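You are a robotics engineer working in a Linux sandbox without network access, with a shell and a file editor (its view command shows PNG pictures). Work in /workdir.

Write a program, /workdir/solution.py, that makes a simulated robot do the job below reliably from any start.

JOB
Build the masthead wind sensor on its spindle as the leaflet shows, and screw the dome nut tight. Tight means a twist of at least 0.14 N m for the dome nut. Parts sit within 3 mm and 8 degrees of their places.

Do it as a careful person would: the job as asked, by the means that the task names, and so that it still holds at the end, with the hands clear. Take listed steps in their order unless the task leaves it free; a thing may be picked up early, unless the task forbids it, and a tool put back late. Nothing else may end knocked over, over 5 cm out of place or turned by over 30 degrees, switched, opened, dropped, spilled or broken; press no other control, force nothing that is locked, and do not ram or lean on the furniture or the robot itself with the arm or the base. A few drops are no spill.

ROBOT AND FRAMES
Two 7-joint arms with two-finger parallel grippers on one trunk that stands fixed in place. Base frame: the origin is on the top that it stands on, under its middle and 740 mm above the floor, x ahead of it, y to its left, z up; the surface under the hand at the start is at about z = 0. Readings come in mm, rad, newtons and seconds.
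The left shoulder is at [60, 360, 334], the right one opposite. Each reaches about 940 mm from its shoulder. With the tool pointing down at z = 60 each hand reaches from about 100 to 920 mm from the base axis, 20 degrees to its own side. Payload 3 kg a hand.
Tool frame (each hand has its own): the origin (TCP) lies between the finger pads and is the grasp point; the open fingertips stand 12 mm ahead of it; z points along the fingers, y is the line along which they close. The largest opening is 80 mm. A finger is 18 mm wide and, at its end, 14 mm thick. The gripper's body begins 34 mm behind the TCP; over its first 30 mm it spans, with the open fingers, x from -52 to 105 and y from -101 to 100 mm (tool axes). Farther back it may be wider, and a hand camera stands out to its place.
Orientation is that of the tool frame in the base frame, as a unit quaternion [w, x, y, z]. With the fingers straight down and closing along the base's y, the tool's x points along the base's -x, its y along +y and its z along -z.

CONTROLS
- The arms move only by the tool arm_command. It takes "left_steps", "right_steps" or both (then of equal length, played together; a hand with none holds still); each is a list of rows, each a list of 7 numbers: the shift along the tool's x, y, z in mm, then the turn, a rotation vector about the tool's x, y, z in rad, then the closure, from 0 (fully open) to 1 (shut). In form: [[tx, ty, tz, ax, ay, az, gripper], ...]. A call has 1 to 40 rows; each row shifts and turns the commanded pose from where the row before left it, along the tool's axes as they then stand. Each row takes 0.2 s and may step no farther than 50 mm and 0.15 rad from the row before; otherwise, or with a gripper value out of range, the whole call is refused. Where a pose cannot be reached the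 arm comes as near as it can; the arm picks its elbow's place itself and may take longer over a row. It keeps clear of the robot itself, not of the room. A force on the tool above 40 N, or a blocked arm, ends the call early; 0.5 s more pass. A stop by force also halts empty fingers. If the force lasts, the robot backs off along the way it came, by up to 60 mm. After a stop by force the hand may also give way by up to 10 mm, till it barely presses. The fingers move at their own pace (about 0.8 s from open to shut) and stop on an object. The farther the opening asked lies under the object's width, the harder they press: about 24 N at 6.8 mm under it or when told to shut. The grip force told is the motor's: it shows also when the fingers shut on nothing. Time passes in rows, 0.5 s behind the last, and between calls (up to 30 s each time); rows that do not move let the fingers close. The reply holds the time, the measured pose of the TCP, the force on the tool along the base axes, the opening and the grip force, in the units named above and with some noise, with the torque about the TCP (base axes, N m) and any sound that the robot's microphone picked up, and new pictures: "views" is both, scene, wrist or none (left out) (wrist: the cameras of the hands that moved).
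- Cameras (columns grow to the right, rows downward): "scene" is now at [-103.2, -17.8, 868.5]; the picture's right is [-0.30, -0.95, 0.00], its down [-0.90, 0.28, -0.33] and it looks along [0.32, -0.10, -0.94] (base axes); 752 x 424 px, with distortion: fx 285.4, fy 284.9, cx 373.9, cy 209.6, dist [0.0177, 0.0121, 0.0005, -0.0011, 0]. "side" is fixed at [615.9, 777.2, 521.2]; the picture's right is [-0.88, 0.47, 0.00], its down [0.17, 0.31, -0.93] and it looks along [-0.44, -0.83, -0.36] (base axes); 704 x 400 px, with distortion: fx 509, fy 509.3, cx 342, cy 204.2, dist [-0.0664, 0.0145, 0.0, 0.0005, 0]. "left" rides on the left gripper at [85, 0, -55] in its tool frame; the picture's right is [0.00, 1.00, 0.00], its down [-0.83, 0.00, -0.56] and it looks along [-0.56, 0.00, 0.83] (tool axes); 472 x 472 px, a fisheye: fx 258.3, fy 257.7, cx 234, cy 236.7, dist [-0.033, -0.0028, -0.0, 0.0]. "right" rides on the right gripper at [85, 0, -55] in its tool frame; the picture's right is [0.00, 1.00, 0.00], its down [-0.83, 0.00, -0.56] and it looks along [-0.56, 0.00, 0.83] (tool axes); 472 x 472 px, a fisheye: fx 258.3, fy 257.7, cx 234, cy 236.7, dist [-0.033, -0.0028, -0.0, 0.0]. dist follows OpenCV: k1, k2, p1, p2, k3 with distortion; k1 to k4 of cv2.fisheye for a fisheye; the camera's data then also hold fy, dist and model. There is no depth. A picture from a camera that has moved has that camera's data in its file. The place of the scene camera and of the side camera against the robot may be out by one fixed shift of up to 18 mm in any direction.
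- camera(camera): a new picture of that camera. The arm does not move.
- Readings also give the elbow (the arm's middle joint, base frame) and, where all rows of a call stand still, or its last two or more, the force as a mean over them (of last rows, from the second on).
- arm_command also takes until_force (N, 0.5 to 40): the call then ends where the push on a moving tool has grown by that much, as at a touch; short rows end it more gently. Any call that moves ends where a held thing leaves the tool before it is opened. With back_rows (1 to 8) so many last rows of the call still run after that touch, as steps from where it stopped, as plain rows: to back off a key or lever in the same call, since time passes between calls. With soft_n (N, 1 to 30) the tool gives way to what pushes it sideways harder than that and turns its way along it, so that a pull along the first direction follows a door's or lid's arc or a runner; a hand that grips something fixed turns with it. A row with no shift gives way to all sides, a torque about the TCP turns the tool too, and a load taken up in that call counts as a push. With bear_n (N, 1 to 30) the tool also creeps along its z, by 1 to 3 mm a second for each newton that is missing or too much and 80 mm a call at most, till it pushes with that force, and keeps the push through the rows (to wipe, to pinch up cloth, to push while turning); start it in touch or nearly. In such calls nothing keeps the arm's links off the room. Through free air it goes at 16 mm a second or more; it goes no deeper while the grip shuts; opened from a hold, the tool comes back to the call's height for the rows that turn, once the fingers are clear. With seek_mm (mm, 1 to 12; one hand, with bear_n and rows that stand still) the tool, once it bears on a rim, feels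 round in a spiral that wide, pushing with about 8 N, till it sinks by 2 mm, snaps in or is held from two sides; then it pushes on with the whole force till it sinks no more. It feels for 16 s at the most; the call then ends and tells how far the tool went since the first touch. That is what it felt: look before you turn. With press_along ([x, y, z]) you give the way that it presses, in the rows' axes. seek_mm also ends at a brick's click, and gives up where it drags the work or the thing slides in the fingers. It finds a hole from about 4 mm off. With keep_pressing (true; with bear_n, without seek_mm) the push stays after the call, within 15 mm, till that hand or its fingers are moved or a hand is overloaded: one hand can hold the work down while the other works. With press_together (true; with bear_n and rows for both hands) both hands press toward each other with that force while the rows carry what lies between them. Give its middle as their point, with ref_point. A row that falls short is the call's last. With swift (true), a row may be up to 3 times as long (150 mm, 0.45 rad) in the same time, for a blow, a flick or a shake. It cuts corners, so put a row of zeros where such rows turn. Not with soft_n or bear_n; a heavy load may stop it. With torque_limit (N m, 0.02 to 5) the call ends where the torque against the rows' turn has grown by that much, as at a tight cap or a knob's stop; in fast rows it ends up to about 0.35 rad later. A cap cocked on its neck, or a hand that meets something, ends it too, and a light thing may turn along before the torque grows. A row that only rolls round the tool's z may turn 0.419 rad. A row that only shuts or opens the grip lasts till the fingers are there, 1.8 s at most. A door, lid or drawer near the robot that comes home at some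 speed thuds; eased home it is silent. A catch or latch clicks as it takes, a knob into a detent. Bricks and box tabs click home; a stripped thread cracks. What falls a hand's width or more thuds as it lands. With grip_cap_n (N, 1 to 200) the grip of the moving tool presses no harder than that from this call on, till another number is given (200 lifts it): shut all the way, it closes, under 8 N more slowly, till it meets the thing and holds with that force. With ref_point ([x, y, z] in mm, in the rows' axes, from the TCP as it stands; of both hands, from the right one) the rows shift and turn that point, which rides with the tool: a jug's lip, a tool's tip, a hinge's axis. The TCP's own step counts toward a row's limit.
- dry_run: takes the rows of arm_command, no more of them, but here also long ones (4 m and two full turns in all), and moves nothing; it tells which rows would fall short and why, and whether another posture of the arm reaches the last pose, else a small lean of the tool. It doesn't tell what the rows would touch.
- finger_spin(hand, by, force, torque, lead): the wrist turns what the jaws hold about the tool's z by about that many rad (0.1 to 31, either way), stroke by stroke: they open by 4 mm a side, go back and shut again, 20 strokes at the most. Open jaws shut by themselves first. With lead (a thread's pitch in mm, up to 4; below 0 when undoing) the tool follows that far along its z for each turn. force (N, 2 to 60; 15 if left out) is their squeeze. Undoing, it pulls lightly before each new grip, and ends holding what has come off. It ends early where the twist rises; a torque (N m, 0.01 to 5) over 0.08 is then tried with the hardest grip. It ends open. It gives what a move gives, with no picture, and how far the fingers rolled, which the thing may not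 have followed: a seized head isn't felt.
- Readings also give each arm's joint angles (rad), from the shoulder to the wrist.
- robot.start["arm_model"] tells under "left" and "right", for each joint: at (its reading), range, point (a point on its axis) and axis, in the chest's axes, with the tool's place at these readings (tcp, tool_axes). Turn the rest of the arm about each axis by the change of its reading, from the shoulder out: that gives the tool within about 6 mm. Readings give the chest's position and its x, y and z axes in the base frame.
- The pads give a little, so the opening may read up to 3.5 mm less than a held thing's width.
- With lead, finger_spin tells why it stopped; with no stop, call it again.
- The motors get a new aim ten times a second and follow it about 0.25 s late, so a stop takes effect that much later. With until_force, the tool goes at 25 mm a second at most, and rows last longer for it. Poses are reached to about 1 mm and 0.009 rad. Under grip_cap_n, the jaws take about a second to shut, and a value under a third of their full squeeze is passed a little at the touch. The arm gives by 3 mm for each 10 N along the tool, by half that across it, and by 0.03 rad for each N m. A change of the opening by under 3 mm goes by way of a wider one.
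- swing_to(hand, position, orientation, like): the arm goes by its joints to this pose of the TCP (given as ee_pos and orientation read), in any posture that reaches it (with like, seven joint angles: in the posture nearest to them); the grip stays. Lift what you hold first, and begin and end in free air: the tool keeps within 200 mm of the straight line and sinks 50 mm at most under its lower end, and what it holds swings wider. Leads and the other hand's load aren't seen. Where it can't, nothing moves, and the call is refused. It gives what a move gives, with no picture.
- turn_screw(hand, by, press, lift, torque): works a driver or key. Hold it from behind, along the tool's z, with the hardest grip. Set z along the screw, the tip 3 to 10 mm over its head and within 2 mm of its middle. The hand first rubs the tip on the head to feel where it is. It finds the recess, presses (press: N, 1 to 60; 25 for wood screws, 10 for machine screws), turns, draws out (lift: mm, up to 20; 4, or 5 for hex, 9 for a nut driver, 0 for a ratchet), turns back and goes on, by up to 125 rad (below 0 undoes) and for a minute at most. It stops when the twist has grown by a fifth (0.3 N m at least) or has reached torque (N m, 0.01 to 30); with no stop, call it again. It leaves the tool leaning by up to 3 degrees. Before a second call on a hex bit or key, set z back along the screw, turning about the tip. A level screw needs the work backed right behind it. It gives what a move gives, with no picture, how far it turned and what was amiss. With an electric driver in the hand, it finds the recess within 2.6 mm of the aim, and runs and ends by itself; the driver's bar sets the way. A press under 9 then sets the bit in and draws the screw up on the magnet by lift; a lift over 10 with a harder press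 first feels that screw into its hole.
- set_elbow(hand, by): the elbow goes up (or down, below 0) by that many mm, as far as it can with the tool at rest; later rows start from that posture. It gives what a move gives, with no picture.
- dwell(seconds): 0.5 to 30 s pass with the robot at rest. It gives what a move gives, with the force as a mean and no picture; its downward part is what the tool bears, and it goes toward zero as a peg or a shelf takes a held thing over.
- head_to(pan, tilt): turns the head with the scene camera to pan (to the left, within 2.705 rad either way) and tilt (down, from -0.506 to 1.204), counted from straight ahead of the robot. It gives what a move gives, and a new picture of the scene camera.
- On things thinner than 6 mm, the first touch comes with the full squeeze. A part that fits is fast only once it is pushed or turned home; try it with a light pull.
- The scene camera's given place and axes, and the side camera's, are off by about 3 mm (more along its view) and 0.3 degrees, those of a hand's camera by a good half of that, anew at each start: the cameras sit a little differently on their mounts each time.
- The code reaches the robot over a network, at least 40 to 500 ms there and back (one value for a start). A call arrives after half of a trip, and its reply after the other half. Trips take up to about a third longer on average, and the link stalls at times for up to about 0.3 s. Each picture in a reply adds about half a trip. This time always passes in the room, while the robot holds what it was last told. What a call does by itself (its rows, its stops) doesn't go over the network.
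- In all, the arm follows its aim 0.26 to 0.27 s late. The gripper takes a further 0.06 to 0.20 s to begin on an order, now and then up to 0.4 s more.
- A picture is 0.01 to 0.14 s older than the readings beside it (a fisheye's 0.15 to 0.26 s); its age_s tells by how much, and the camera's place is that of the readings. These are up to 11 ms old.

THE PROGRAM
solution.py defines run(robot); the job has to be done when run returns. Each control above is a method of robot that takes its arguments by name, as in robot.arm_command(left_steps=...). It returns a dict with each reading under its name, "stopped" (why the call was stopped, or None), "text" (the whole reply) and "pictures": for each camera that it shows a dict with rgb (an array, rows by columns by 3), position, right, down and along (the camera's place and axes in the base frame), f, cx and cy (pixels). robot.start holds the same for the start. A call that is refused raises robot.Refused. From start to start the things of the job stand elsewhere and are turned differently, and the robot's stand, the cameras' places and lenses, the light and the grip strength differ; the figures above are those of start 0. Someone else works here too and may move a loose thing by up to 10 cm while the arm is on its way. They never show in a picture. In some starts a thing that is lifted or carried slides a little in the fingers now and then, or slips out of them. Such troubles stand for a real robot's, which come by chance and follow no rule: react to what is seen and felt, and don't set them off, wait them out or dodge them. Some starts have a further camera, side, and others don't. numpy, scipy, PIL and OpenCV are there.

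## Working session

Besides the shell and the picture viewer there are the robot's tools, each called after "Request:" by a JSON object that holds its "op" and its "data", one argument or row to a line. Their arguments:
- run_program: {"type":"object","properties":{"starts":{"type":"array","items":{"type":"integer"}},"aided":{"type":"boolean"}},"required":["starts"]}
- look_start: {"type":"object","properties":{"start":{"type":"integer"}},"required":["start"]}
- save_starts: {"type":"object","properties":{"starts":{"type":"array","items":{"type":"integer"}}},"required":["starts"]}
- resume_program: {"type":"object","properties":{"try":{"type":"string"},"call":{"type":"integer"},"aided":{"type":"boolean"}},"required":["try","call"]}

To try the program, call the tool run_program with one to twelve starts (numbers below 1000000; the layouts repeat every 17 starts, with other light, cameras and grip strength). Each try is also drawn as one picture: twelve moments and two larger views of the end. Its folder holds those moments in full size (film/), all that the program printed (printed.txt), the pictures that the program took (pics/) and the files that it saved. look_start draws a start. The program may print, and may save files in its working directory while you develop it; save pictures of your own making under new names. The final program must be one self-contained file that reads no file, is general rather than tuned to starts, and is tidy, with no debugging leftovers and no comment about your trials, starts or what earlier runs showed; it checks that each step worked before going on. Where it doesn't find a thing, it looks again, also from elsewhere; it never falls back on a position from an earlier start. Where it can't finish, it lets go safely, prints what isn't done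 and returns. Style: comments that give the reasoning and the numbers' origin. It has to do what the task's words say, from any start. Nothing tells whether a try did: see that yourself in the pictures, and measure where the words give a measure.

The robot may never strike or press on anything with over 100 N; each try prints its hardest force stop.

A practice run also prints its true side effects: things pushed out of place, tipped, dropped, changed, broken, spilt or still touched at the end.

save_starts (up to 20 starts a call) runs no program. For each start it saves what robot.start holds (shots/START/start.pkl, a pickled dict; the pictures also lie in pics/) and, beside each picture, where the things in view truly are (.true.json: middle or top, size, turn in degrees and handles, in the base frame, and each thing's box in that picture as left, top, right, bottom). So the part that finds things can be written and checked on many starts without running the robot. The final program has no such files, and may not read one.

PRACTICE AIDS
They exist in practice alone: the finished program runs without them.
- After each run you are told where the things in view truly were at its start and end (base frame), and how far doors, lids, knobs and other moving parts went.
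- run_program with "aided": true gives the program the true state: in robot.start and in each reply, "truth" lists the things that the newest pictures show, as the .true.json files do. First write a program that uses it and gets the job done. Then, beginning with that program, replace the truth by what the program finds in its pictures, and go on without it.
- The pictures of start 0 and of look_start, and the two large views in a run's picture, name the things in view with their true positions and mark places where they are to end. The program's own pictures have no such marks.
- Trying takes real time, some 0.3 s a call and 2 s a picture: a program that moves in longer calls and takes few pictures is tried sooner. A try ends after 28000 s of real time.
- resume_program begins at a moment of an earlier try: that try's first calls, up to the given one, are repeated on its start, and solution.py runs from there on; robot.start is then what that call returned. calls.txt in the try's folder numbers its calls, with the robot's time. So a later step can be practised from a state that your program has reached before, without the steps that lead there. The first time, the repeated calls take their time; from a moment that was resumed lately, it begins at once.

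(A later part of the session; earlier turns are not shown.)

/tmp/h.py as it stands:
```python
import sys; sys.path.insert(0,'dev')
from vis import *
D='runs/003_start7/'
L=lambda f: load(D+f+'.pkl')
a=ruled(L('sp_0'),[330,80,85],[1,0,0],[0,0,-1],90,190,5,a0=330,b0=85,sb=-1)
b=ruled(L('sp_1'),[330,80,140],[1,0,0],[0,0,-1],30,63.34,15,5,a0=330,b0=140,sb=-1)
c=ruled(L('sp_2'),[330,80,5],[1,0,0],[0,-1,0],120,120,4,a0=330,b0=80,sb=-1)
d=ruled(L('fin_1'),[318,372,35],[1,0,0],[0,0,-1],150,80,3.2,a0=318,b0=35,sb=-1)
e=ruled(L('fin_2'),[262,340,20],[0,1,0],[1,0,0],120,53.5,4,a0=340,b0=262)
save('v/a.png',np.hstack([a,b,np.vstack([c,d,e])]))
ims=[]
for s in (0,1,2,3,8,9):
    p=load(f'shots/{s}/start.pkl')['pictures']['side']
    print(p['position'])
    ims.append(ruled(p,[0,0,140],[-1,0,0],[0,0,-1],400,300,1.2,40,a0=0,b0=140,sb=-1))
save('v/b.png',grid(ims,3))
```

```bash
cd /workdir && cat dev/keep/src_v4/e_look.py
```

```text
# ---------------------------------------------------------------------------------------------
# Looking: where the things are, and where a camera has to be to see them
# ---------------------------------------------------------------------------------------------
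BENCH = (30, -590), (720, 590)       # the corners of the stretch of bench that is searched
KIT = ('vane hub', 'nose weight', 'tail fin', 'spacer collar', 'cup hub', 'cup arm 1', 'cup arm 2', 'cup arm 3', 'dome nut')


class Part:
    def __init__(self, name):
        self.name, self.kind = name, name.rstrip(' 123')
        self.shape, self.T = SHAPES[self.kind], None
        self.mounted = False
        self.hub, self.socket, self.seated = None, None, None       # a mounted arm's hub, socket, and pose on that hub
        self.worth = 0.         # how well the pictures showed it
        self.sure = False       # its pose is good enough to plan a grasp by

    @property
    def middle(self):
        return apply(self.T, self.shape.mid)


class Watcher(Mover):
    def __init__(self, robot):
        super().__init__(robot)
        self.parts, self.base, self.fixtures = {name: Part(name) for name in KIT}, None, []

    def set_part(self, part, T):
        part.T = T
        if T is None:
            self.room.forget(part.name)
        else:
            self.room.put(part.name, apply(T, part.shape.cloud), 2.5)

    def set_base(self, T):
        self.base = T
        plate, housing = box_cloud((-42, 42), (-50, 50), (0, 5.2), 5), tube_cloud((0, 0, 5), (0, 0, HOUSING_TOP), 19.5, 4)
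        self.room.put('base', apply(T, np.vstack([plate, housing])), 2.5)
        self.room.put('spindle', apply(T, tube_cloud((0, 0, HOUSING_TOP), (0, 0, SPINDLE_TOP), 4, 3)), 2.5)

    def set_racks(self, racks):
        self.fixtures[1:] = racks
        for k, (rack, T) in enumerate(racks):
            self.room.put(f'rack {k}', apply(T, box_cloud(*np.c_[rack.corners.min(0), rack.corners.max(0)], 5)), 3)

    def blockers(self, *save):
        """(shape, pose) of all known things that may hide something, save these parts."""
        parts = [(p.shape, p.T) for p in self.parts.values() if p not in save and p.T is not None]
        return [(BASE, self.base)] + self.fixtures + parts

    def loose_parts(self):
        return [p for p in self.parts.values() if not p.mounted]

    # -- taking the cameras somewhere ---------------------------------------------------------
    def vantage(self, arm, point, rate, distances, skip=()):
        """Take the hand's camera to the place round `point` that rate(azimuth, elevation, distance,
        roll) finds cheapest, among those with a free line of sight. False if there is none."""
        wishes = np.array([(a, e, d, r) for a in range(-180, 180, 15) for d in distances
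                           for e, r in ((15, 180), (28, 180), (42, 180), (56, 180), (72, 180), (85, 0), (65, 0), (45, 0))])
        poses = np.array([eye_pose(point, *w) for w in wishes])
        eyes = (poses @ CAMERA)[:, :3, 3]
        sight = point + np.linspace(0.25, 0.9, 14)[:, None] * (eyes - point)[:, None]
        hand = HAND_BALLS[:, :3] @ poses[:, :3, :3].transpose(0, 2, 1) + poses[:, None, :3, 3]
        ok = np.flatnonzero((self.room.ball_gap(sight, 6., skip) > 0) & (arm.other.gap_to(hand, HAND_BALLS[:, 3]) > 18))
        ok = ok[self.room.hand_gap(poses[ok], arm.opening, floor=CRUISE) > 8]
        costs = np.array([rate(*w) for w in wishes[ok]])
        return self.go_to_best(arm, poses[ok], costs)

    def sweep(self, spots):
        """Pictures of the bench: each hand looks at these spots (x, y, elevation, distance) on its own side."""
        views = []
        for arm in self.arms if self.left.T[0, 3] > self.right.T[0, 3] else self.arms[::-1]:
            self.park(arm.other)
            for x, y, elevation, distance in spots:
                wishes = [(a, more) for more in (0, 70, 140) for a in (0, -45, 45, -90)]
                spot = np.array([x, arm.side * y, 0.])
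                poses = np.array([eye_pose(spot, arm.side * a, elevation, distance + more) for a, more in wishes])
                ok = self.room.hand_gap(poses, arm.opening) > 8
                if self.go_to_best(arm, poses[ok], np.array([abs(a) / 90 + more / 50 for a, more in wishes])[ok]):
                    views += self.pictures(arm)
        return views

    def close_ups(self, point, wishes, skip, distances=(150, 190, 250, 320)):
        """Pictures of a point by the nearer hand, one for each wished elevation, from sides well apart."""
        for arm in sorted(self.arms, key=lambda a: -a.side * point[1]):
            self.park(arm.other)
            views = []
            for elevation in wishes:
                def rate(a, e, d, r):
                    way = (eye_pose(point, a, e, d, r) @ CAMERA)[:3, 3] - point
                    return abs(e - elevation) / 25 + d / 70 + sum(max(0, 60 - angle(way, v.T[:3, 3] - point)) / 12 for v in views)
                if self.vantage(arm, point, rate, distances, skip):
                    views += self.pictures(arm)
            if len(views) == len(wishes):
                return views
        raise Setback('no place to look from')

    # -- finding things -----------------------------------------------------------------------
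    def find_fixtures(self, views, last):
        """The leaflet, the base and the racks. Nothing is kept unless all of them are seen; but after
        the last look the job goes on without a rack, which is lower than the hands travel."""
        plan, half_turn, found = BenchPlan(views, *BENCH), np.arange(-90, 90, 5), []
        # Of the leaflet only the foot is matched, which lies in the same place for every view.
        for shape, solid, turns in ((LEAFLET, block((0, 70), (-210, 210), (0, 1), 'plain'), np.arange(-45, 46, 3)),
                                    (BASE, block((-42, 42), (-50, 50), (0, 5), 'plain'), half_turn),
                                    *[(rack, rack.solids[0], half_turn) for rack in RACKS[::-1]]):
            fits = [(share, *fit(shape, T, views, (6, 6, 0.01, 0.01, 0.01, 4), COARSE, found))
                    for share, T in plan.candidates([solid], np.eye(4), turns, 2)]
            share, T, score = max(fits, key=lambda f: f[0] + f[2])
            if share + score > 0.75:        # they come to over 1 for a thing that is there
                found.append((shape, T))
                plan.take_out(shape, T)
            elif not (last and shape in RACKS):
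                return False
        (_, leaflet), (_, base), *racks = found
        self.fixtures = [(LEAFLET, leaflet)]
        self.set_base(base)
        self.set_racks(racks)
        side = np.vstack([np.linspace((0, 0), (152, 263), 30), np.linspace((152, 263), (193, 0), 8)])
        self.room.put('leaflet', apply(leaflet, [(x, y, z) for x, z in side for y in range(-210, 211, 10)]), 9)
        return True

    def settle(self, kind, T, views, blockers, rounds=COARSE):
        """Fit a loose part near pose T, in the four nearest views that show it. It is taken to lie
        flat unless the pictures speak against that: it may lean on the base plate or a neighbour."""
        shape, keys = SHAPES[kind], apply(T, SHAPES[kind].cloud[::20])
        views = sorted((v for v in views if v.shows(keys, blockers).mean() > 0.5), key=lambda v: norm(v.T[:3, 3] - T[:3, 3]))[:4]
        T, score = fit(shape, laid_flat(kind, T), views, (4, 4, 0.1, 0.5, 0.5, 12), rounds, blockers)
        if kind in SOCKETS and score > 0.2:
            T, score = best_fit(shape, socket_turns(kind, T), views, (1, 1, 0.1, 0.1, 0.1, 12), blockers, COARSE[2:])
        if len(views) > 1 and score > 0.2:
            tilted, better = fit(shape, T, views, (3, 3, 3, 12, 12, 8), rounds, blockers)
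            if better > score + 0.07:
                return tilted, better
        return T, score

    def likeliest(self, kind, plan, close):
        """(worth, pose, usual) of the place where the plan's views best show a part of that kind.
        In far views the unusual ways of lying are hard to tell, so they count less."""
        guesses, best, tries = [], (0., None, False), 5 if close else 3
        for k, rest in enumerate(RESTS[kind]):
            turns = [0] if kind in ROUND and abs(rest[2, 2]) > 0.99 else np.arange(0, 360, 12)
            guesses += [(0.7 * share - (k > 0) * (0.05 if close else 0.15), k, T)
                        for share, T in plan.candidates(SHAPES[kind].solids, rest, turns, tries) if share > 0.1]
        for share, k, T in sorted(guesses, key=lambda g: -g[0])[:2 * tries]:
            if share + 0.8 > best[0]:       # edge scores hardly exceed 0.8
                T, score = self.settle(kind, T, plan.views, plan.blockers, COARSE if close else COARSE[1:])
                if share + score > best[0]:
                    best = share + score, T, k == 0
        return best

    def find_parts(self, views, parts, around=None, reach=0.):
        """Place those of the parts that these views show, on the whole bench or (from close views)
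        within reach of a point; return the others. In shade white passes for grey and grey for black,
        so the most certain part is placed first, and its spot is then closed to the others."""
        close = around is not None
        plan = BenchPlan(views, *((around[:2] - reach, around[:2] + reach) if close else BENCH), self.blockers(*parts))
        missing, options = list(parts), {}
        for shape, T in plan.blockers[1:]:
            if shape not in RACKS:
                plan.take_out(shape, T)
        if self.parts['tail fin'] in parts:         # it stands in a rack; for the others the racks are left out
            options['tail fin'] = self.likeliest('tail fin', plan, close)
        for shape, T in self.fixtures[1:]:
            plan.take_out(shape, T)
        while missing:
            kinds = dict.fromkeys(p.kind for p in missing)
            options = {kind: options.get(kind) or self.likeliest(kind, plan, close) for kind in kinds}
            part = max(missing, key=lambda p: options[p.kind][0])
            worth, T, usual = options.pop(part.kind)
            if worth < 0.65:        # true parts come to 0.9 and more, chance likenesses to 0.6
                break
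            self.set_part(part, T)
            plan.take_out(part.shape, T)
            part.worth, part.sure = worth, close or (usual and worth > 1.)
            missing.remove(part)
            options = {kind: o for kind, o in options.items()
                       if o[1] is None or norm(apply(o[1], SHAPES[kind].mid) - part.middle) > 60}
        return missing

    def calibrate(self):
        """Each camera sits a millimetre or two off its nominal place, which is more than the play of
        a bore on the spindle. Pictures of the base from several sides tell the seats and the base's pose."""
        found, views = [], {}
        for arm in sorted(self.arms, key=lambda a: -np.abs(a.q - REST).max()):
            self.park(arm.other)
            views[arm], centre = [], apply(self.base, (0, 0, 70))
            for wish in ((-80, 56, 180), (-135, 28, 180), (-30, 28, 180), (-100, 45, 0)):
                def rate(a, e, d, r):
                    return (abs(wrap(a - arm.side * wish[0])) + 2 * abs(e - wish[1]) + abs(r - wish[2]) / 3 + d / 3) / 40
                if self.vantage(arm, centre, rate, (170, 210), ('base', 'spindle')):
                    views[arm] += self.pictures(arm)
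            T, score = fit(BASE, self.base, views[arm], (8, 8, 0.01, 0.01, 0.01, 5), COARSE + FINE, self.blockers()[1:], arm.seat)
            print('cal', arm.name, len(views[arm]), round(score, 2), T[:2, 3], arm.seat[:3], deg(arm.seat[3:]))  #D
            if len(views[arm]) < 3 or score < 0.5:
                raise Setback('the base was not seen well enough')
            found.append(T)
        self.set_base(shift(*np.mean([T[:2, 3] for T in found], 0), 0) @ turn(EZ, heading(sum(T[:3, 0] for T in found))))
        for arm in self.arms:
            fit(BASE, self.base, views[arm], (0.01,) * 6, FINE, self.blockers()[1:], arm.seat)
        return views[self.left] + views[self.right]

    def search(self, parts):
        """Look over the whole bench from 270 mm up, and for what is missing again from other spots.
        Until the parts are found the hands keep over the tallest one, the fin in its rack."""
        self.room.put('unseen', box_cloud((150, 700), (-600, 600), (64, 65), 25), 10)
        views = []
        try:
            for spots in (((400, 150, 85, 270), (500, 360, 85, 270), (280, 400, 85, 270), (170, 130, 85, 270)),
                          ((620, 400, 70, 330), (300, 540, 85, 330), (60, 190, 85, 330), (330, 30, 85, 300))):
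                views += self.sweep(spots)
                dump(self, 'search', views)  #D
                missing = self.find_parts(views, parts)
                print('search', '; '.join(f'{p.name} {p.middle[:2].round()} {p.worth:.2f}' for p in parts if p.T is not None), 'missing', [p.name for p in missing])  #D
                if not missing and min(p.worth for p in parts) > 0.8:
                    break
        finally:
            self.room.forget('unseen')
        for part in missing:
            self.set_part(part, None)
        return views

    def survey(self):
        """Find what stands on the bench, the parts and the cameras' seats; with those, fit racks and parts anew."""
        # Until the leaflet is found, the hands keep over its height wherever it could stand.
        self.room.put('unseen', box_cloud((330, 800), (-450, 450), (0, 275), 30), 10)
        views = []
        for last, spots in ((False, ((500, 170, 65, 460), (230, 200, 85, 410))),
                            (True, ((600, 330, 55, 520), (300, 40, 85, 450), (230, 400, 85, 420)))):
            views += self.sweep(spots)
            if self.find_fixtures(views, last):
                break
        else:
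            raise Setback('the base or the leaflet is not to be seen')
        views += self.search(self.loose_parts())
        views += self.calibrate()
        for view in views:
            view.T = view.mount @ twist(view.seat)
        self.set_racks([(rack, fit(rack, T, views, (6, 6, 0.01, 0.01, 0.01, 4))[0]) for rack, T in self.fixtures[1:]])
        for part in self.loose_parts():
            if part.T is not None:
                self.set_part(part, self.settle(part.kind, part.T, views, self.blockers(part), COARSE[1:])[0])
        for part in self.loose_parts():
            if part.sure and part.kind != 'tail fin':
                # What touches something else may lean on it, or have been mixed up with it.
                *_, others = self.room.cloud((part.name,))
                part.sure = others.query(apply(part.T, part.shape.cloud))[0].min() > 6
        return views

    def inspect(self, part):
        """Find the part anew in two close pictures. Look-alikes next to it are found anew with it."""
        point = part.middle
        others = [p for p in self.loose_parts() if p is not part and p.T is not None and norm(p.middle - point) < 75
                  and p.shape.solids[0].colour == part.shape.solids[0].colour]
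        views = self.close_ups(point, (72, 50), tuple(p.name for p in (part, *others)))
        dump(self, 'inspect', views)  #D
        # Whoever moves a thing takes it 100 mm at most; 50 more take in all of its outline.
        for p in self.find_parts(views, [part, *others], point, 150.):
            p.sure = False
        return part.sure
```

```bash
cd /workdir && cat dev/keep/src_v4/d_arm.py
```

```text
# ---------------------------------------------------------------------------------------------
# The arms: kinematics, what they must keep clear of, and ways from pose to pose
# ---------------------------------------------------------------------------------------------
# Balls round a gripper (tool frame x, y, z, radius), for its distance from the other arm.
HAND_BALLS = np.array([(0, y, -72, 46) for y in (-75, -25, 25, 75)] + [(0, y, -12, 30) for y in (-45, 0, 45)]
                      + [(90, 0, -68, 26), (45, 0, -85, 20), (-36, 0, -62, 30), (0, 70, -125, 30), (0, -70, -125, 30)], float)
# Elbow-up postures to start the search from; the left arm is the right one's mirror image.
SEEDS = np.array([[*upper, roll, 1.2, spin] for roll, spin in ((0, -0.8), (1.3, -2.3), (-1.3, 0.8)) for upper in (
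    (0.5, 0.2, 0.2, 2.3), (1.3, 0.6, -0.8, 2.3), (-0.3, 0.6, 1.0, 2.3), (-0.6, -0.8, 1.5, 2.5), (1.8, -0.8, -1.5, 2.5))])

REST = np.array([-0.65, -0.25, 0., 2.3, 0., 1.1, 0.])       # turned out over its own end of the bench
CRUISE = 32.        # mm: in free air a hand stays over the tallest part, wherever that may have been moved to


class Arm:
    def __init__(self, name, model, chest):
        self.name, self.side = name, 1 if name == 'left' else -1
        self.at, (self.lo, self.hi) = np.array(model['at']), np.array(model['range']).T
        self.point, self.axis = apply(chest, model['point']), unit(np.array(model['axis']) @ chest[:3, :3].T)
        self.tool = chest @ pose(np.array(model['tool_axes']).T, model['tcp'])
        self.skew = np.cross(np.eye(3), self.axis[:, None])
        # Balls round the links (joint, middle, radius). The forearm's last stretch is cranked inward.
        P, A, tcp, z = self.point, self.axis, self.tool[:3, 3], self.tool[:3, 2]
        up, fore, crank = unit(P[2] - P[1]), A[4] * np.sign(A[4] @ (P[4] - P[3])), -self.side * A[5]
        balls = [(0, P[1] + 60 * A[1], 72), (0, P[1] - 60 * A[1], 72), (1, P[1] + 110 * up, 66), (1, P[1] + 200 * up, 66),
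                 (2, P[1] + 265 * up, 66), (2, P[3] + 55 * A[3], 62), (2, P[3] - 55 * A[3], 62), (3, P[4] - 325 * fore, 66),
                 (4, P[4] - 260 * fore, 62), (4, P[4] - 200 * fore + 15 * crank, 62), (4, P[4] - 140 * fore + 65 * crank, 48),
                 (4, P[4] - 70 * fore + 85 * crank, 45), (4, P[4] + 75 * crank, 60), (5, P[4], 60),
                 (5, tcp - 207 * z, 52), (5, tcp - 250 * z, 54), (6, tcp - 160 * z, 48)]
        self.link_balls = len(balls)
        balls += [(6, apply(self.tool, b[:3]), b[3]) for b in HAND_BALLS]
        self.ball_joint, self.ball_middle, self.radius = [np.array(c) for c in zip(*balls)]
        self.closure = 0.
        self.seat = np.zeros(6)                             # how its camera's seat differs from the nominal one
        self.part, self.held, self.width = None, None, 0.   # what it holds, that thing's pose in the tool, its width
        self.exit = None                                    # the pose to back out to from a tight place
        self.claim = None                                   # postures that the other arm must leave room for
        self.shunned = []                                   # postures that the robot refused to swing to
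        self.unreached = []                                 # postures that no way was found to, in the present step
        self.trail = []                                     # the last postures that it has come by

    def frames(self, q):
        """For each posture, how each joint has moved what lies beyond it since the model's own posture."""
        d = (np.atleast_2d(q) - self.at)[..., None, None]
        R = np.eye(3) + np.sin(d) * self.skew + (1 - np.cos(d)) * (self.skew @ self.skew)
        F = np.zeros(R.shape[:2] + (4, 4))
        F[..., :3, :3], F[..., :3, 3], F[..., 3, 3] = R, self.point - (R @ self.point[..., None])[..., 0], 1
        for j in range(1, 7):
            F[:, j] = F[:, j - 1] @ F[:, j]
        return F

    def fk(self, q):
        return self.frames(q)[:, 6] @ self.tool

    def balls(self, q):
        F = self.frames(q)[:, self.ball_joint]
        return (F[..., :3, :3] @ self.ball_middle[..., None])[..., 0] + F[..., :3, 3]

    def gap_to(self, middles, radius, parked=False):
        """The least distance of each set of balls from this arm, as it stands or is about to move."""
        return np.min([(norm(middles[:, :, None] - own, axis=-1) - radius[:, None] - self.radius).min((1, 2))
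                       for own in self.balls(REST if parked else self.q if self.claim is None else self.claim)], 0)

    def gap_beside(self, path, other_q):
        """Like gap_to along a path, for hands that are meant to meet: they count only at its end."""
        gaps = norm(self.balls(path)[:, :, None] - self.other.balls(other_q), axis=-1) - self.radius[:, None] - self.other.radius
        gaps[:-1, self.link_balls - 1:, self.link_balls - 1:] = np.inf
        return min(gaps.min() - 5, gaps[-1].min() - 20)

    def slack(self, q):
        return np.minimum(q - self.lo, self.hi - q).min(-1)

    def ik(self, T, q, rounds, shun_limits=0.):
        """Damped least squares, many poses at once. Without shun_limits it moves the joints least,
        as the robot does in rows. 300 mm weigh as much as 1 rad."""
        q, T = np.array(np.atleast_2d(q), float), T.reshape(-1, 4, 4)
        for it in range(rounds + 1):
            F = self.frames(q)
            now = F[:, 6] @ self.tool
            e = np.c_[(T[:, :3, 3] - now[:, :3, 3]) / 300, rotvec(T[:, :3, :3] @ now[:, :3, :3].transpose(0, 2, 1))]
            miss = norm(e, axis=1)
            if it == rounds or (miss.max() < 1e-4 and not shun_limits):
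                return q, miss
            axis = (F[..., :3, :3] @ self.axis[..., None])[..., 0]
            point = (F[..., :3, :3] @ self.point[..., None])[..., 0] + F[..., :3, 3]
            J = np.concatenate([np.cross(axis, now[:, None, :3, 3] - point) / 300, axis], 2)
            e *= np.minimum(1, 0.5 / (miss + 1e-9))[:, None]
            push = shun_limits * (it < rounds - 4) * (np.exp((self.lo - q) / 0.25) - np.exp((q - self.hi) / 0.25))
            free = np.ones_like(q)
            for _ in range(2):          # a second time without the joints that press on their stops
                Jf = J * free[..., None]
                Jt = Jf.transpose(0, 2, 1)
                dq = free * push + (Jf @ np.linalg.solve(Jt @ Jf + 1e-3 * np.eye(6), e[..., None] - Jt @ push[..., None]))[..., 0]
                free = free * ~(((q >= self.hi) & (dq > 0)) | ((q <= self.lo) & (dq < 0)))
                if free.all():
                    break
            q = np.clip(q + dq * np.minimum(1, 0.5 / (np.abs(dq).max(1) + 1e-9))[:, None], self.lo, self.hi)

    def follow(self, q, poses):
        """The postures that straight rows through these poses lead to; None if they can't be followed."""
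        out, T = [q], self.fk(q)[0]
        for goal in poses:
            w, d = rotvec(T[:3, :3].T @ goal[:3, :3]), goal[:3, 3] - T[:3, 3]
            n = int(max(norm(d) / 12, norm(w) / 0.07)) + 1
            for a in np.arange(1, n + 1) / n:
                (q,), miss = self.ik(pose(T[:3, :3] @ rot(w * a), T[:3, 3] + a * d), out[-1], 4)
                if miss[0] > 3e-3 or self.slack(q) < 0.04 or np.abs(q - out[-1]).max() > 0.35:
                    return None
                out.append(q)
            T = goal
        return np.array(out)


class Room:
    """Named clouds of points, each with the margin that is to be kept from it."""

    def __init__(self):
        self.things, self.merged = {}, {}

    def put(self, name, points, margin):
        self.things[name], self.merged = (np.asarray(points, float), margin), {}

    def forget(self, name):
        self.things.pop(name, None)
        self.merged = {}

    def cloud(self, skip=()):
        if skip not in self.merged:
            use = [thing for name, thing in self.things.items() if name not in skip]
            points = np.vstack([p for p, _ in use])
            self.merged[skip] = points, np.concatenate([np.full(len(p), float(m)) for p, m in use]), cKDTree(points)
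        return self.merged[skip]

    def hand_gap(self, T, opening, skip=(), far=12., floor=0.):
        """How far a gripper at each of these poses is from breaking a margin (mm, at most `far`)."""
        (points, margins, _), (mid, half), T = self.cloud(skip), hand_boxes(opening), T.reshape(-1, 4, 4)
        corners = (mid[:, None] + half[:, None] * CORNERS).reshape(-1, 3)
        height = T[:, 2, :3] @ corners.T + T[:, 2, 3:] - floor
        # The fingertips are meant to come close to the bench; the rest keeps 3 mm off.
        gap = np.where(corners[:, 2] > -10, 8 * height - 4, height - 3).min(1, initial=far)
        centre = T[:, :3, 3] - 70 * T[:, :3, 2]
        for first in range(0, len(T), 100):
            c = centre[first:first + 100]
            i, j = np.nonzero((c * c).sum(1)[:, None] + (points * points).sum(1) - 2 * c @ points.T < (135 + far + margins) ** 2)
            i += first
            local = np.einsum('nk,nkj->nj', points[j] - T[i, :3, 3], T[i, :3, :3]).astype(np.float32)
            least = np.full(len(i), 1e3, np.float32)
            for m, h in zip(mid.astype(np.float32), half.astype(np.float32)):
                x, y, z = (np.abs(local - m) - h).T
                outside = np.sqrt(np.maximum(x, 0) ** 2 + np.maximum(y, 0) ** 2 + np.maximum(z, 0) ** 2)
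                least = np.minimum(least, outside + np.minimum(np.maximum(np.maximum(x, y), z), 0))
            np.minimum.at(gap, i, least - margins[j])
        return gap

    def ball_gap(self, middles, radius, skip=()):
        _, margins, tree = self.cloud(skip)
        d, j = tree.query(middles.reshape(-1, 3), distance_upper_bound=140)
        d = (d - np.append(margins, 0)[j]).reshape(middles.shape[:-1])
        return (np.minimum(d, middles[..., 2]) - radius).min(-1)


class Setback(Exception):
    """A step didn't go as planned; the caller looks again and tries anew."""


class Mover:
    def __init__(self, robot):
        self.robot, self.room, self.random = robot, Room(), np.random.default_rng(0)
        chest = pose(np.array(robot.start['chest axes']).T, robot.start['chest position'])
        self.arms = self.left, self.right = [Arm(n, robot.start['arm_model'][n], chest) for n in ('left', 'right')]
        self.left.other, self.right.other = self.right, self.left
        self.note(robot.start, *self.arms)
        # The robot's own fixed parts: the camera stand between the arms, its head, the arms' feet.
        # The robot itself lets no hand come nearer to a foot than about 24 mm.
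        stand = [tube_cloud((0, 0, 0), (0, 0, 66), 49, 8), tube_cloud((0, 0, 66), (0, 0, 90), 34, 10),
                 box_cloud((-118, 72), (-26, 26), (90, 107), 7), tube_cloud((-5, 0, 107), (-140, 0, 800), 20, 14)]
        self.room.put('stand', np.vstack(stand), 3.5)
        self.room.put('head', tube_cloud((-90, 0, 780), (-90, 0, 1000), 130, 40), 20)
        for name, y in (('left foot', 360), ('right foot', -360)):
            foot = [tube_cloud((60, y, 0), (60, y, 140), 76, 14), tube_cloud((60, y, 140), (60, y, 230), 58, 16),
                    box_cloud((-95, 60), (y - 96, y + 96), (0, 60), 20)]
            self.room.put(name, np.vstack(foot), 24)

    def note(self, reply, *unsure):
        """Take in a reply's readings. Rows go on from the commanded pose (`aim`), not from the
        measured one (`T`); where the robot chose its own end, the measured pose stands in for it."""
        if 'limit' in (reply.get('stopped') or ''):
            print('Warning:', reply['stopped'])
        for arm in self.arms:
            if arm.name + '_ee_pos' in reply:
                w, x, y, z = reply[arm.name + '_orientation']
                arm.T = pose(Rotation.from_quat([x, y, z, w]).as_matrix(), reply[arm.name + '_ee_pos'])
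                arm.q, arm.opening = np.array(reply[arm.name + '_joint angles']), reply[arm.name + '_opening']
                arm.torque = np.array(reply[arm.name + '_torque'])
                arm.force = np.array(reply[arm.name + '_force'])  #D
                if arm in unsure:
                    arm.aim = arm.T
        return reply

    def pictures(self, *arms):
        """A picture is up to 0.26 s old, so the arms rest first; their readings then place the cameras."""
        self.note(self.robot.dwell(seconds=0.5))
        grippers = [(a.T, a.opening) for a in self.arms]
        links = [ball for a in self.arms for ball in zip(a.balls(a.q)[0, :a.link_balls], a.radius)]
        return [View(self.robot.camera(camera=a.name)['pictures'][a.name], a.T @ CAMERA, a.seat, grippers, links) for a in arms]

    # -- clearance ----------------------------------------------------------------------------
    def arm_gap(self, arm, q, parked=False):
        """The least distance of the links from the room, the arm's own shoulder and the other arm
        (as it stands, or as it would stand if parked)."""
        C, r, n = arm.balls(q), arm.radius, arm.link_balls
        gaps = [self.room.ball_gap(C[:, 2:8], r[2:8] + 6, (arm.name + ' foot',)), self.room.ball_gap(C[:, 8:n], r[8:n] + 3),
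                (norm(C[:, 12:, None] - C[:, None, :4], axis=-1) - r[12:, None] - r[:4]).min((1, 2)) - 10,
                # Nothing is known of the room beyond the bench, so the arm stays over it.
                (np.minimum(np.minimum(C[..., 0] + 330, 800 - C[..., 0]), 860 - np.abs(C[..., 1])) - r).min(1),
                arm.other.gap_to(C, r, parked) - 15]
        return np.min(gaps + [100 * norm(np.atleast_2d(q) - bad, axis=1) - 25 for bad in arm.shunned], 0)

    def gap(self, arm, q):
        """The least distance of the links, the hand and its load from anything, in free air."""
        T = arm.fk(q)
        gap = np.minimum(self.arm_gap(arm, q), self.room.hand_gap(T, arm.opening, floor=CRUISE))
        if arm.part:
            load = apply(arm.held, arm.part.shape.cloud[::2]) @ T[:, :3, :3].transpose(0, 2, 1) + T[:, None, :3, 3]
            gap = np.min([gap, self.room.ball_gap(load, 3.), load[..., 2].min(1) - CRUISE,
                          arm.other.gap_to(load[:, ::4], np.zeros(1))], 0)
        return gap

    def postures(self, arm, T, parked=False):
        """For each pose the best posture and its cost (infinite where there is none): near the
        present one, off the joints' stops, well clear of things, the elbow high and the wrist bent.
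        Where no way led to a posture, its likes within 2 rad are put off too, so that a new plan differs."""
        _, first, again = np.unique(np.round(T.reshape(-1, 16), 2) + 0., axis=0, return_index=True, return_inverse=True)
        # Few poses get more seeds: in a tight spot, the elbow's place decides.
        T, more = T.reshape(-1, 4, 4)[first], np.tile(SEEDS, (min(4, 30 // len(first)), 1))
        seeds = np.vstack([arm.q, SEEDS, np.clip(more + self.random.normal(0, 0.5, more.shape), arm.lo, arm.hi)])
        q, miss = arm.ik(np.repeat(T, len(seeds), 0), np.tile(seeds, (len(T), 1)), 28, 0.4)
        slack, cost = arm.slack(q), np.full(len(q), np.inf)
        ok = np.flatnonzero((miss < 2e-3) & (slack > 0.08) & (q[:, 3] > 0.7))      # not stretched straight
        if len(ok):
            gap, elbow = self.arm_gap(arm, q[ok], parked), arm.balls(q[ok])[:, 5:7, 2].mean(1)
            drawbacks = (0.25 * np.abs(q[ok] - arm.q).max(1) + 4 * np.maximum(0, 0.4 - slack[ok]) + np.maximum(0, 30 - gap) / 30
                         + np.maximum(0, 560 - elbow) / 250 + np.clip(0.4 - q[ok, 5], 0, 0.6)
                         + sum(1.5 * np.maximum(0, 2 - norm(q[ok] - bad, axis=1)) for bad in arm.unreached))
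            cost[ok] = np.where(gap > 3, drawbacks, np.inf)
        best = (cost.reshape(len(T), -1).argmin(1) + len(seeds) * np.arange(len(T)))[again.ravel()]
        return q[best], cost[best]

    # -- ways through free air ----------------------------------------------------------------
    def clear_along(self, arm, q, ends):
        """A way keeps 10 mm beyond all margins, save near an end that is tighter than that itself."""
        for part in (q[2::5], q):       # a quick look first
            if len(part):
                p = arm.fk(part)[:, :3, 3]
                need = np.min([np.minimum(10, gap - 1 + 0.1 * norm(p - end, axis=1)) for end, gap in ends], 0)
                if (self.gap(arm, part) < need).any():
                    return False
        return True

    def route(self, arm, goal):
        """The shortest chain of straight joint moves to the goal, checked lazily. Ways over the two
        ends and back along the arm's trail are tried first, then ever more random postures near those."""
        ends = [(arm.fk(q)[0, :3, 3], self.gap(arm, q)[0]) for q in (arm.q, goal)]
        nodes, known = [arm.q, goal], {}
        for attempt in range(5):
            if attempt == 1:
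                nodes += arm.trail
                for q in (arm.q, goal):
                    T = arm.fk(q)[0]
                    away = np.array([G for d in (60, 140, 240, 340) for G in (shift(0, 0, d) @ T, T @ shift(0, 0, -d))])
                    found, miss = arm.ik(away, np.tile(q, (len(away), 1)), 15, 0.2)
                    nodes += list(found[(miss < 1e-2) & (arm.slack(found) > 0.08)])
            elif attempt > 1:
                a, b = np.array(nodes)[self.random.integers(len(nodes), size=(2, 60 * attempt))]
                q = a + (b - a) * self.random.random((len(a), 1)) + self.random.normal(0, 0.12 * attempt, a.shape)
                q = np.clip(q, arm.lo + 0.15, arm.hi - 0.15)
                nodes += list(q[(self.gap(arm, q) > 10) & (arm.fk(q)[:, 2, 2] < 0.3)][:12 * attempt])
            Q = np.array(nodes)
            P = arm.fk(Q)[:, :3, 3]
            cost = norm(Q[:, None] - Q, axis=2) + norm(P[:, None] - P, axis=2) / 150 + 0.3
            for _ in range(40 * attempt + 1):
                heap, done = [(0., [0])], set()
                while heap and heap[0][1][-1] != 1:
                    c, path = heapq.heappop(heap)
                    if path[-1] not in done:
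                        done.add(path[-1])
                        for j in set(range(len(Q))) - done:
                            if known.get(frozenset((path[-1], j)), True):
                                heapq.heappush(heap, (c + cost[path[-1], j], path + [j]))
                if not heap:
                    break
                path = heap[0][1]
                for i, j in zip(path, path[1:]):
                    if frozenset((i, j)) not in known:
                        steps = np.linspace(Q[i], Q[j], int(np.abs(Q[j] - Q[i]).max() / 0.035) + 2)
                        known[frozenset((i, j))] = self.clear_along(arm, steps, ends)
                    if not known[frozenset((i, j))]:
                        break
                else:
                    return Q[path]
        return None

    def swing(self, arm, q, T, halvings=3):
        """False if the robot refuses. With a nearly straight wrist it finds only short ways."""
        x, y, z, w = Rotation.from_matrix(T[:3, :3]).as_quat()
        try:
            reply = self.robot.swing_to(hand=arm.name, position=T[:3, 3].tolist(), orientation=[w, x, y, z], like=q.tolist())
        except self.robot.Refused:
            print('REFUSED', arm.name, halvings, arm.q, q, arm.other.q)  #D
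            if not halvings:
                arm.shunned.append(q)
                return False
            half = (arm.q + q) / 2
            return self.swing(arm, half, arm.fk(half)[0], halvings - 1) and self.swing(arm, q, T, halvings - 1)
        arm.aim = T
        self.note(reply, *(self.arms if reply['stopped'] else ()))
        self.feel(arm, reply['stopped'])
        if reply['stopped']:
            raise Setback(reply['stopped'])
        return True

    def travel(self, arm, q, T):
        """Go to pose T in posture q; False if no way is found. Swings are kept short (1.2 rad), so
        that the robot's own way is the one that was checked. A hand in a tight place never swings."""
        for _ in range(3):
            path = self.route(arm, q) if arm.exit is None and self.arm_gap(arm, q)[0] > 0 else None
            if path is None:
                break
            arm.trail = [*arm.trail, *path[:-1]][-6:]
            stops = [s for a, b in zip(path, path[1:]) for s in np.linspace(a, b, int(np.abs(b - a).max() / 1.2) + 2)[1:]]
            if all(self.swing(arm, s, arm.fk(s)[0]) for s in stops[:-1]) and self.swing(arm, q, T):
                return True
        return False

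    def go_to_best(self, arm, poses, costs):
        """Travel to the best of these poses that can be reached; False if there is none."""
        order = np.argsort(costs, kind='stable')
        for first in range(0, min(len(order), 400), 20):
            batch = order[first:first + 20]
            q, cost = self.postures(arm, poses[batch])
            if any(np.isfinite(cost[i]) and self.travel(arm, q[i], poses[batch[i]]) for i in np.argsort(cost + costs[batch])[:4]):
                return True
        return False

    def park(self, arm):
        """If the other arm bars the way, that one goes first."""
        for mover in (arm, arm.other, arm):
            if (np.abs(mover.q - REST).max() < 0.3 or self.travel(mover, REST, mover.fk(REST)[0])) and mover is arm:
                return
        raise Setback(f'no way to park the {arm.name} arm')

    # -- rows ---------------------------------------------------------------------------------
    def feel(self, arm, stopped=None):
        """The pads give by up to 3.5 mm. Jaws that have closed farther have lost their hold; once
        they are given time to shut, they tell whether the part is gone or only sits askew."""
        if arm.part and (arm.opening < arm.width - 4.5 or 'left the tool' in (stopped or '')):
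            self.note(self.robot.arm_command(**{arm.name + '_steps': [[0.] * 6 + [1.]] * 5}, views='none'))
            part, arm.width = arm.part, arm.opening
            print('slip', part.name, arm.opening, stopped)  #D
            if arm.opening < 1:
                arm.part, part.T, part.sure = None, arm.T @ arm.held, False
            raise Setback(f'the {part.name} slipped in the fingers')

    def command(self, arm, rows, **options):
        """Send the rows, 40 to a call. True if they ran to their end."""
        for first in range(0, len(rows), 40):
            reply = self.robot.arm_command(**{arm.name + '_steps': rows[first:first + 40]}, views='none', **options)
            self.note(reply, *([arm] if reply['stopped'] else []))
            self.feel(arm, reply['stopped'])
            if reply['stopped']:
                return False
        return True

    def move(self, arm, goal, step=20., spin=0.14, **options):
        """Straight rows to the goal, each within the robot's limits of 50 mm and 0.15 rad. True if they ran to their end."""
        w, d = rotvec(arm.aim[:3, :3].T @ goal[:3, :3]), goal[:3, 3] - arm.aim[:3, 3]
        n = int(max(norm(d) / step, norm(w) / spin)) + 1
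        rows = [[*((arm.aim[:3, :3] @ rot(w * i / n)).T @ d / n).tolist(), *(w / n).tolist(), arm.closure] for i in range(n)]
        arm.aim = goal
        return self.command(arm, rows, **options)

    def glide(self, arm, goal, **options):
        """A straight move that is to meet nothing."""
        if not self.move(arm, goal, **options) or apart(arm.T, goal)[0] > 4:
            arm.aim = arm.T
            raise Setback(f'the {arm.name} hand was held up on its way')

    def grip(self, arm, opening):
        closure = float(np.clip(1 - opening / 80, 0, 1))
        if closure != arm.closure:
            arm.closure = closure
            self.command(arm, [[0.] * 6 + [closure]])
```

```bash
cd /workdir && sed -n 335,406p runs/054_start114/calls.txt | tr '\n' ';'; ls runs/054_start114/pics/*.png | tail -32 | xargs -n1 basename | tr '\n' ' '; ls runs/054_start114/film; cat build.py; cat exp/common.py; cat exp/x16.py
```

```text
335 669.2 s camera;336 673.5 s swing_to;337 675.7 s swing_to;338 676.9 s dwell;339 677.2 s camera;340 678.9 s swing_to;341 680.2 s dwell;342 680.5 s camera;343 683.4 s swing_to;344 684.6 s dwell;345 684.9 s camera;346 687.6 s swing_to;347 688.9 s dwell;348 689.2 s camera;349 691.5 s swing_to;350 694.4 s swing_to;351 697.2 s swing_to;352 698.5 s dwell;353 698.7 s camera;354 701.0 s swing_to;355 702.3 s swing_to;356 703.6 s dwell;357 703.8 s camera;358 706.8 s swing_to;359 708.0 s dwell;360 708.4 s camera;361 711.3 s swing_to;362 712.6 s dwell;363 712.8 s camera;364 719.3 s swing_to;365 722.1 s swing_to;366 723.8 s swing_to;367 725.1 s dwell;368 725.3 s camera;369 727.5 s swing_to;370 728.8 s dwell;371 729.0 s camera;372 732.3 s swing_to;373 734.6 s swing_to;374 735.9 s dwell;375 736.1 s camera;376 739.4 s swing_to;377 740.8 s dwell;378 741.0 s camera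;379 743.9 s swing_to;380 746.1 s swing_to;381 748.6 s swing_to;382 749.8 s dwell;383 750.1 s camera;384 753.0 s swing_to;385 754.3 s dwell;386 754.6 s camera;387 757.1 s swing_to;388 759.4 s swing_to;389 760.6 s dwell;390 760.9 s camera;391 763.7 s swing_to;392 765.0 s dwell;393 765.3 s camera;394 774.1 s swing_to;395 776.2 s swing_to;396 778.5 s swing_to;397 779.8 s dwell;398 780.0 s camera;399 783.4 s swing_to;400 785.6 s swing_to;401 786.9 s dwell;402 787.1 s camera;403 790.7 s arm_command;404 792.3 s swing_to;405 793.6 s dwell;406 793.9 s camera;330_left.png 345_left.png 346_right.png 364_left.png 370_left.png 376_right.png 380_right.png 384_left.png 387_left.png 390_left.png 393_left.png 399_right.png 403_right.png 406_right.png 409_right.png 414_left.png 417_left.png 422_left.png 425_left.png 430_right.png 433_right.png 437_right.png 440_right.png 446_left.png 450_left.png 454_left.png 468_left.png 469_right.png 482_right.png 483_left.png 490_right.png 491_left.png 00_0s.png
01_25s.png
02_61s.png
03_99s.png
04_145s.png
05_195s.png
06_280s.png
07_353s.png
08_507s.png
09_626s.png
10_816s.png
11_869s.png
#!/usr/bin/env python3
"""build.py final -> solution.py from src only; build.py exp/x.py -> src + harness + experiment; also writes dev/S.py"""
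import sys, glob
src = '\n'.join(open(f).read().rstrip('\n') + '\n\n' for f in sorted(glob.glob('/workdir/src/*.py'))).rstrip('\n') + '\n'
dev = src + '\n' + open('/workdir/dev/h.py').read()
open('/workdir/dev/S.py', 'w').write(dev)
if len(sys.argv) > 1:
    open('/workdir/solution.py', 'w').write(''.join(l for l in src.splitlines(True) if not l.rstrip().endswith('#D')) if sys.argv[1] == 'final' else dev + '\n' + ''.join(open(f).read() for f in sys.argv[1:]))
import contextlib, traceback, json
def resume(robot, path):
    return restore(Builder, robot, '/workdir/runs/' + path)
@contextlib.contextmanager
def logged():
    out = open('log.txt', 'w', buffering=1)
    try:
        with contextlib.redirect_stdout(out): yield
    except Exception:
        traceback.print_exc(file=out); print(traceback.format_exc()[-600:])
    out.close()
def peek(job, arm, point, az, el, d=(130, 160, 200), skip=('spindle',)):
    job.vantage(arm, point, lambda a, e, dd, r: (abs(wrap(a - az)) + 2 * abs(e - el) + dd / 3) / 20, d, skip)
    return job.pictures(arm)[0]
main, Plain = run, Builder
def run(robot):
    global Builder
    jobs = []
    class Builder(Plain):
        def __init__(s, r): Plain.__init__(s, r); jobs.append(s)
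    with logged():
        try:
            main(Spy(robot))
        finally:
            flush('last'); checkpoint(jobs[0], 'end')
        job = jobs[0]
        print('truth', [(t['name'], t['centre'], t['yaw'], t['tilt']) for t in job.robot.truth or []])
        if os.environ.get('X') or os.getcwd().endswith(STRIP): strip_test(job)
    print('calls', job.robot.n, 'clock', job.robot.last['clock'], 'loose', [p.name for p in job.loose_parts()], 'twist', job.twist, os.getcwd()[-14:])
STRIP = ('nothing',)
def strip_test(job):
    nut = job.parts['dome nut']
    if not nut.mounted: return
    pick = next(filter(job.works, job.picks(nut)[:10])); arm = pick.arm
    job.take(nut, pick); arm.part = None
    for k in range(40):
        job.move(arm, arm.aim @ turn(EZ, 1.5)); print('strip', k, arm.torque, job.robot.last.get('sound'), truth_of(job, 'dome nut'))
        if job.robot.last.get('sound') or abs(arm.torque[2]) > 1.5: break
    job.grip(arm, 50); job.back_out(arm)
```

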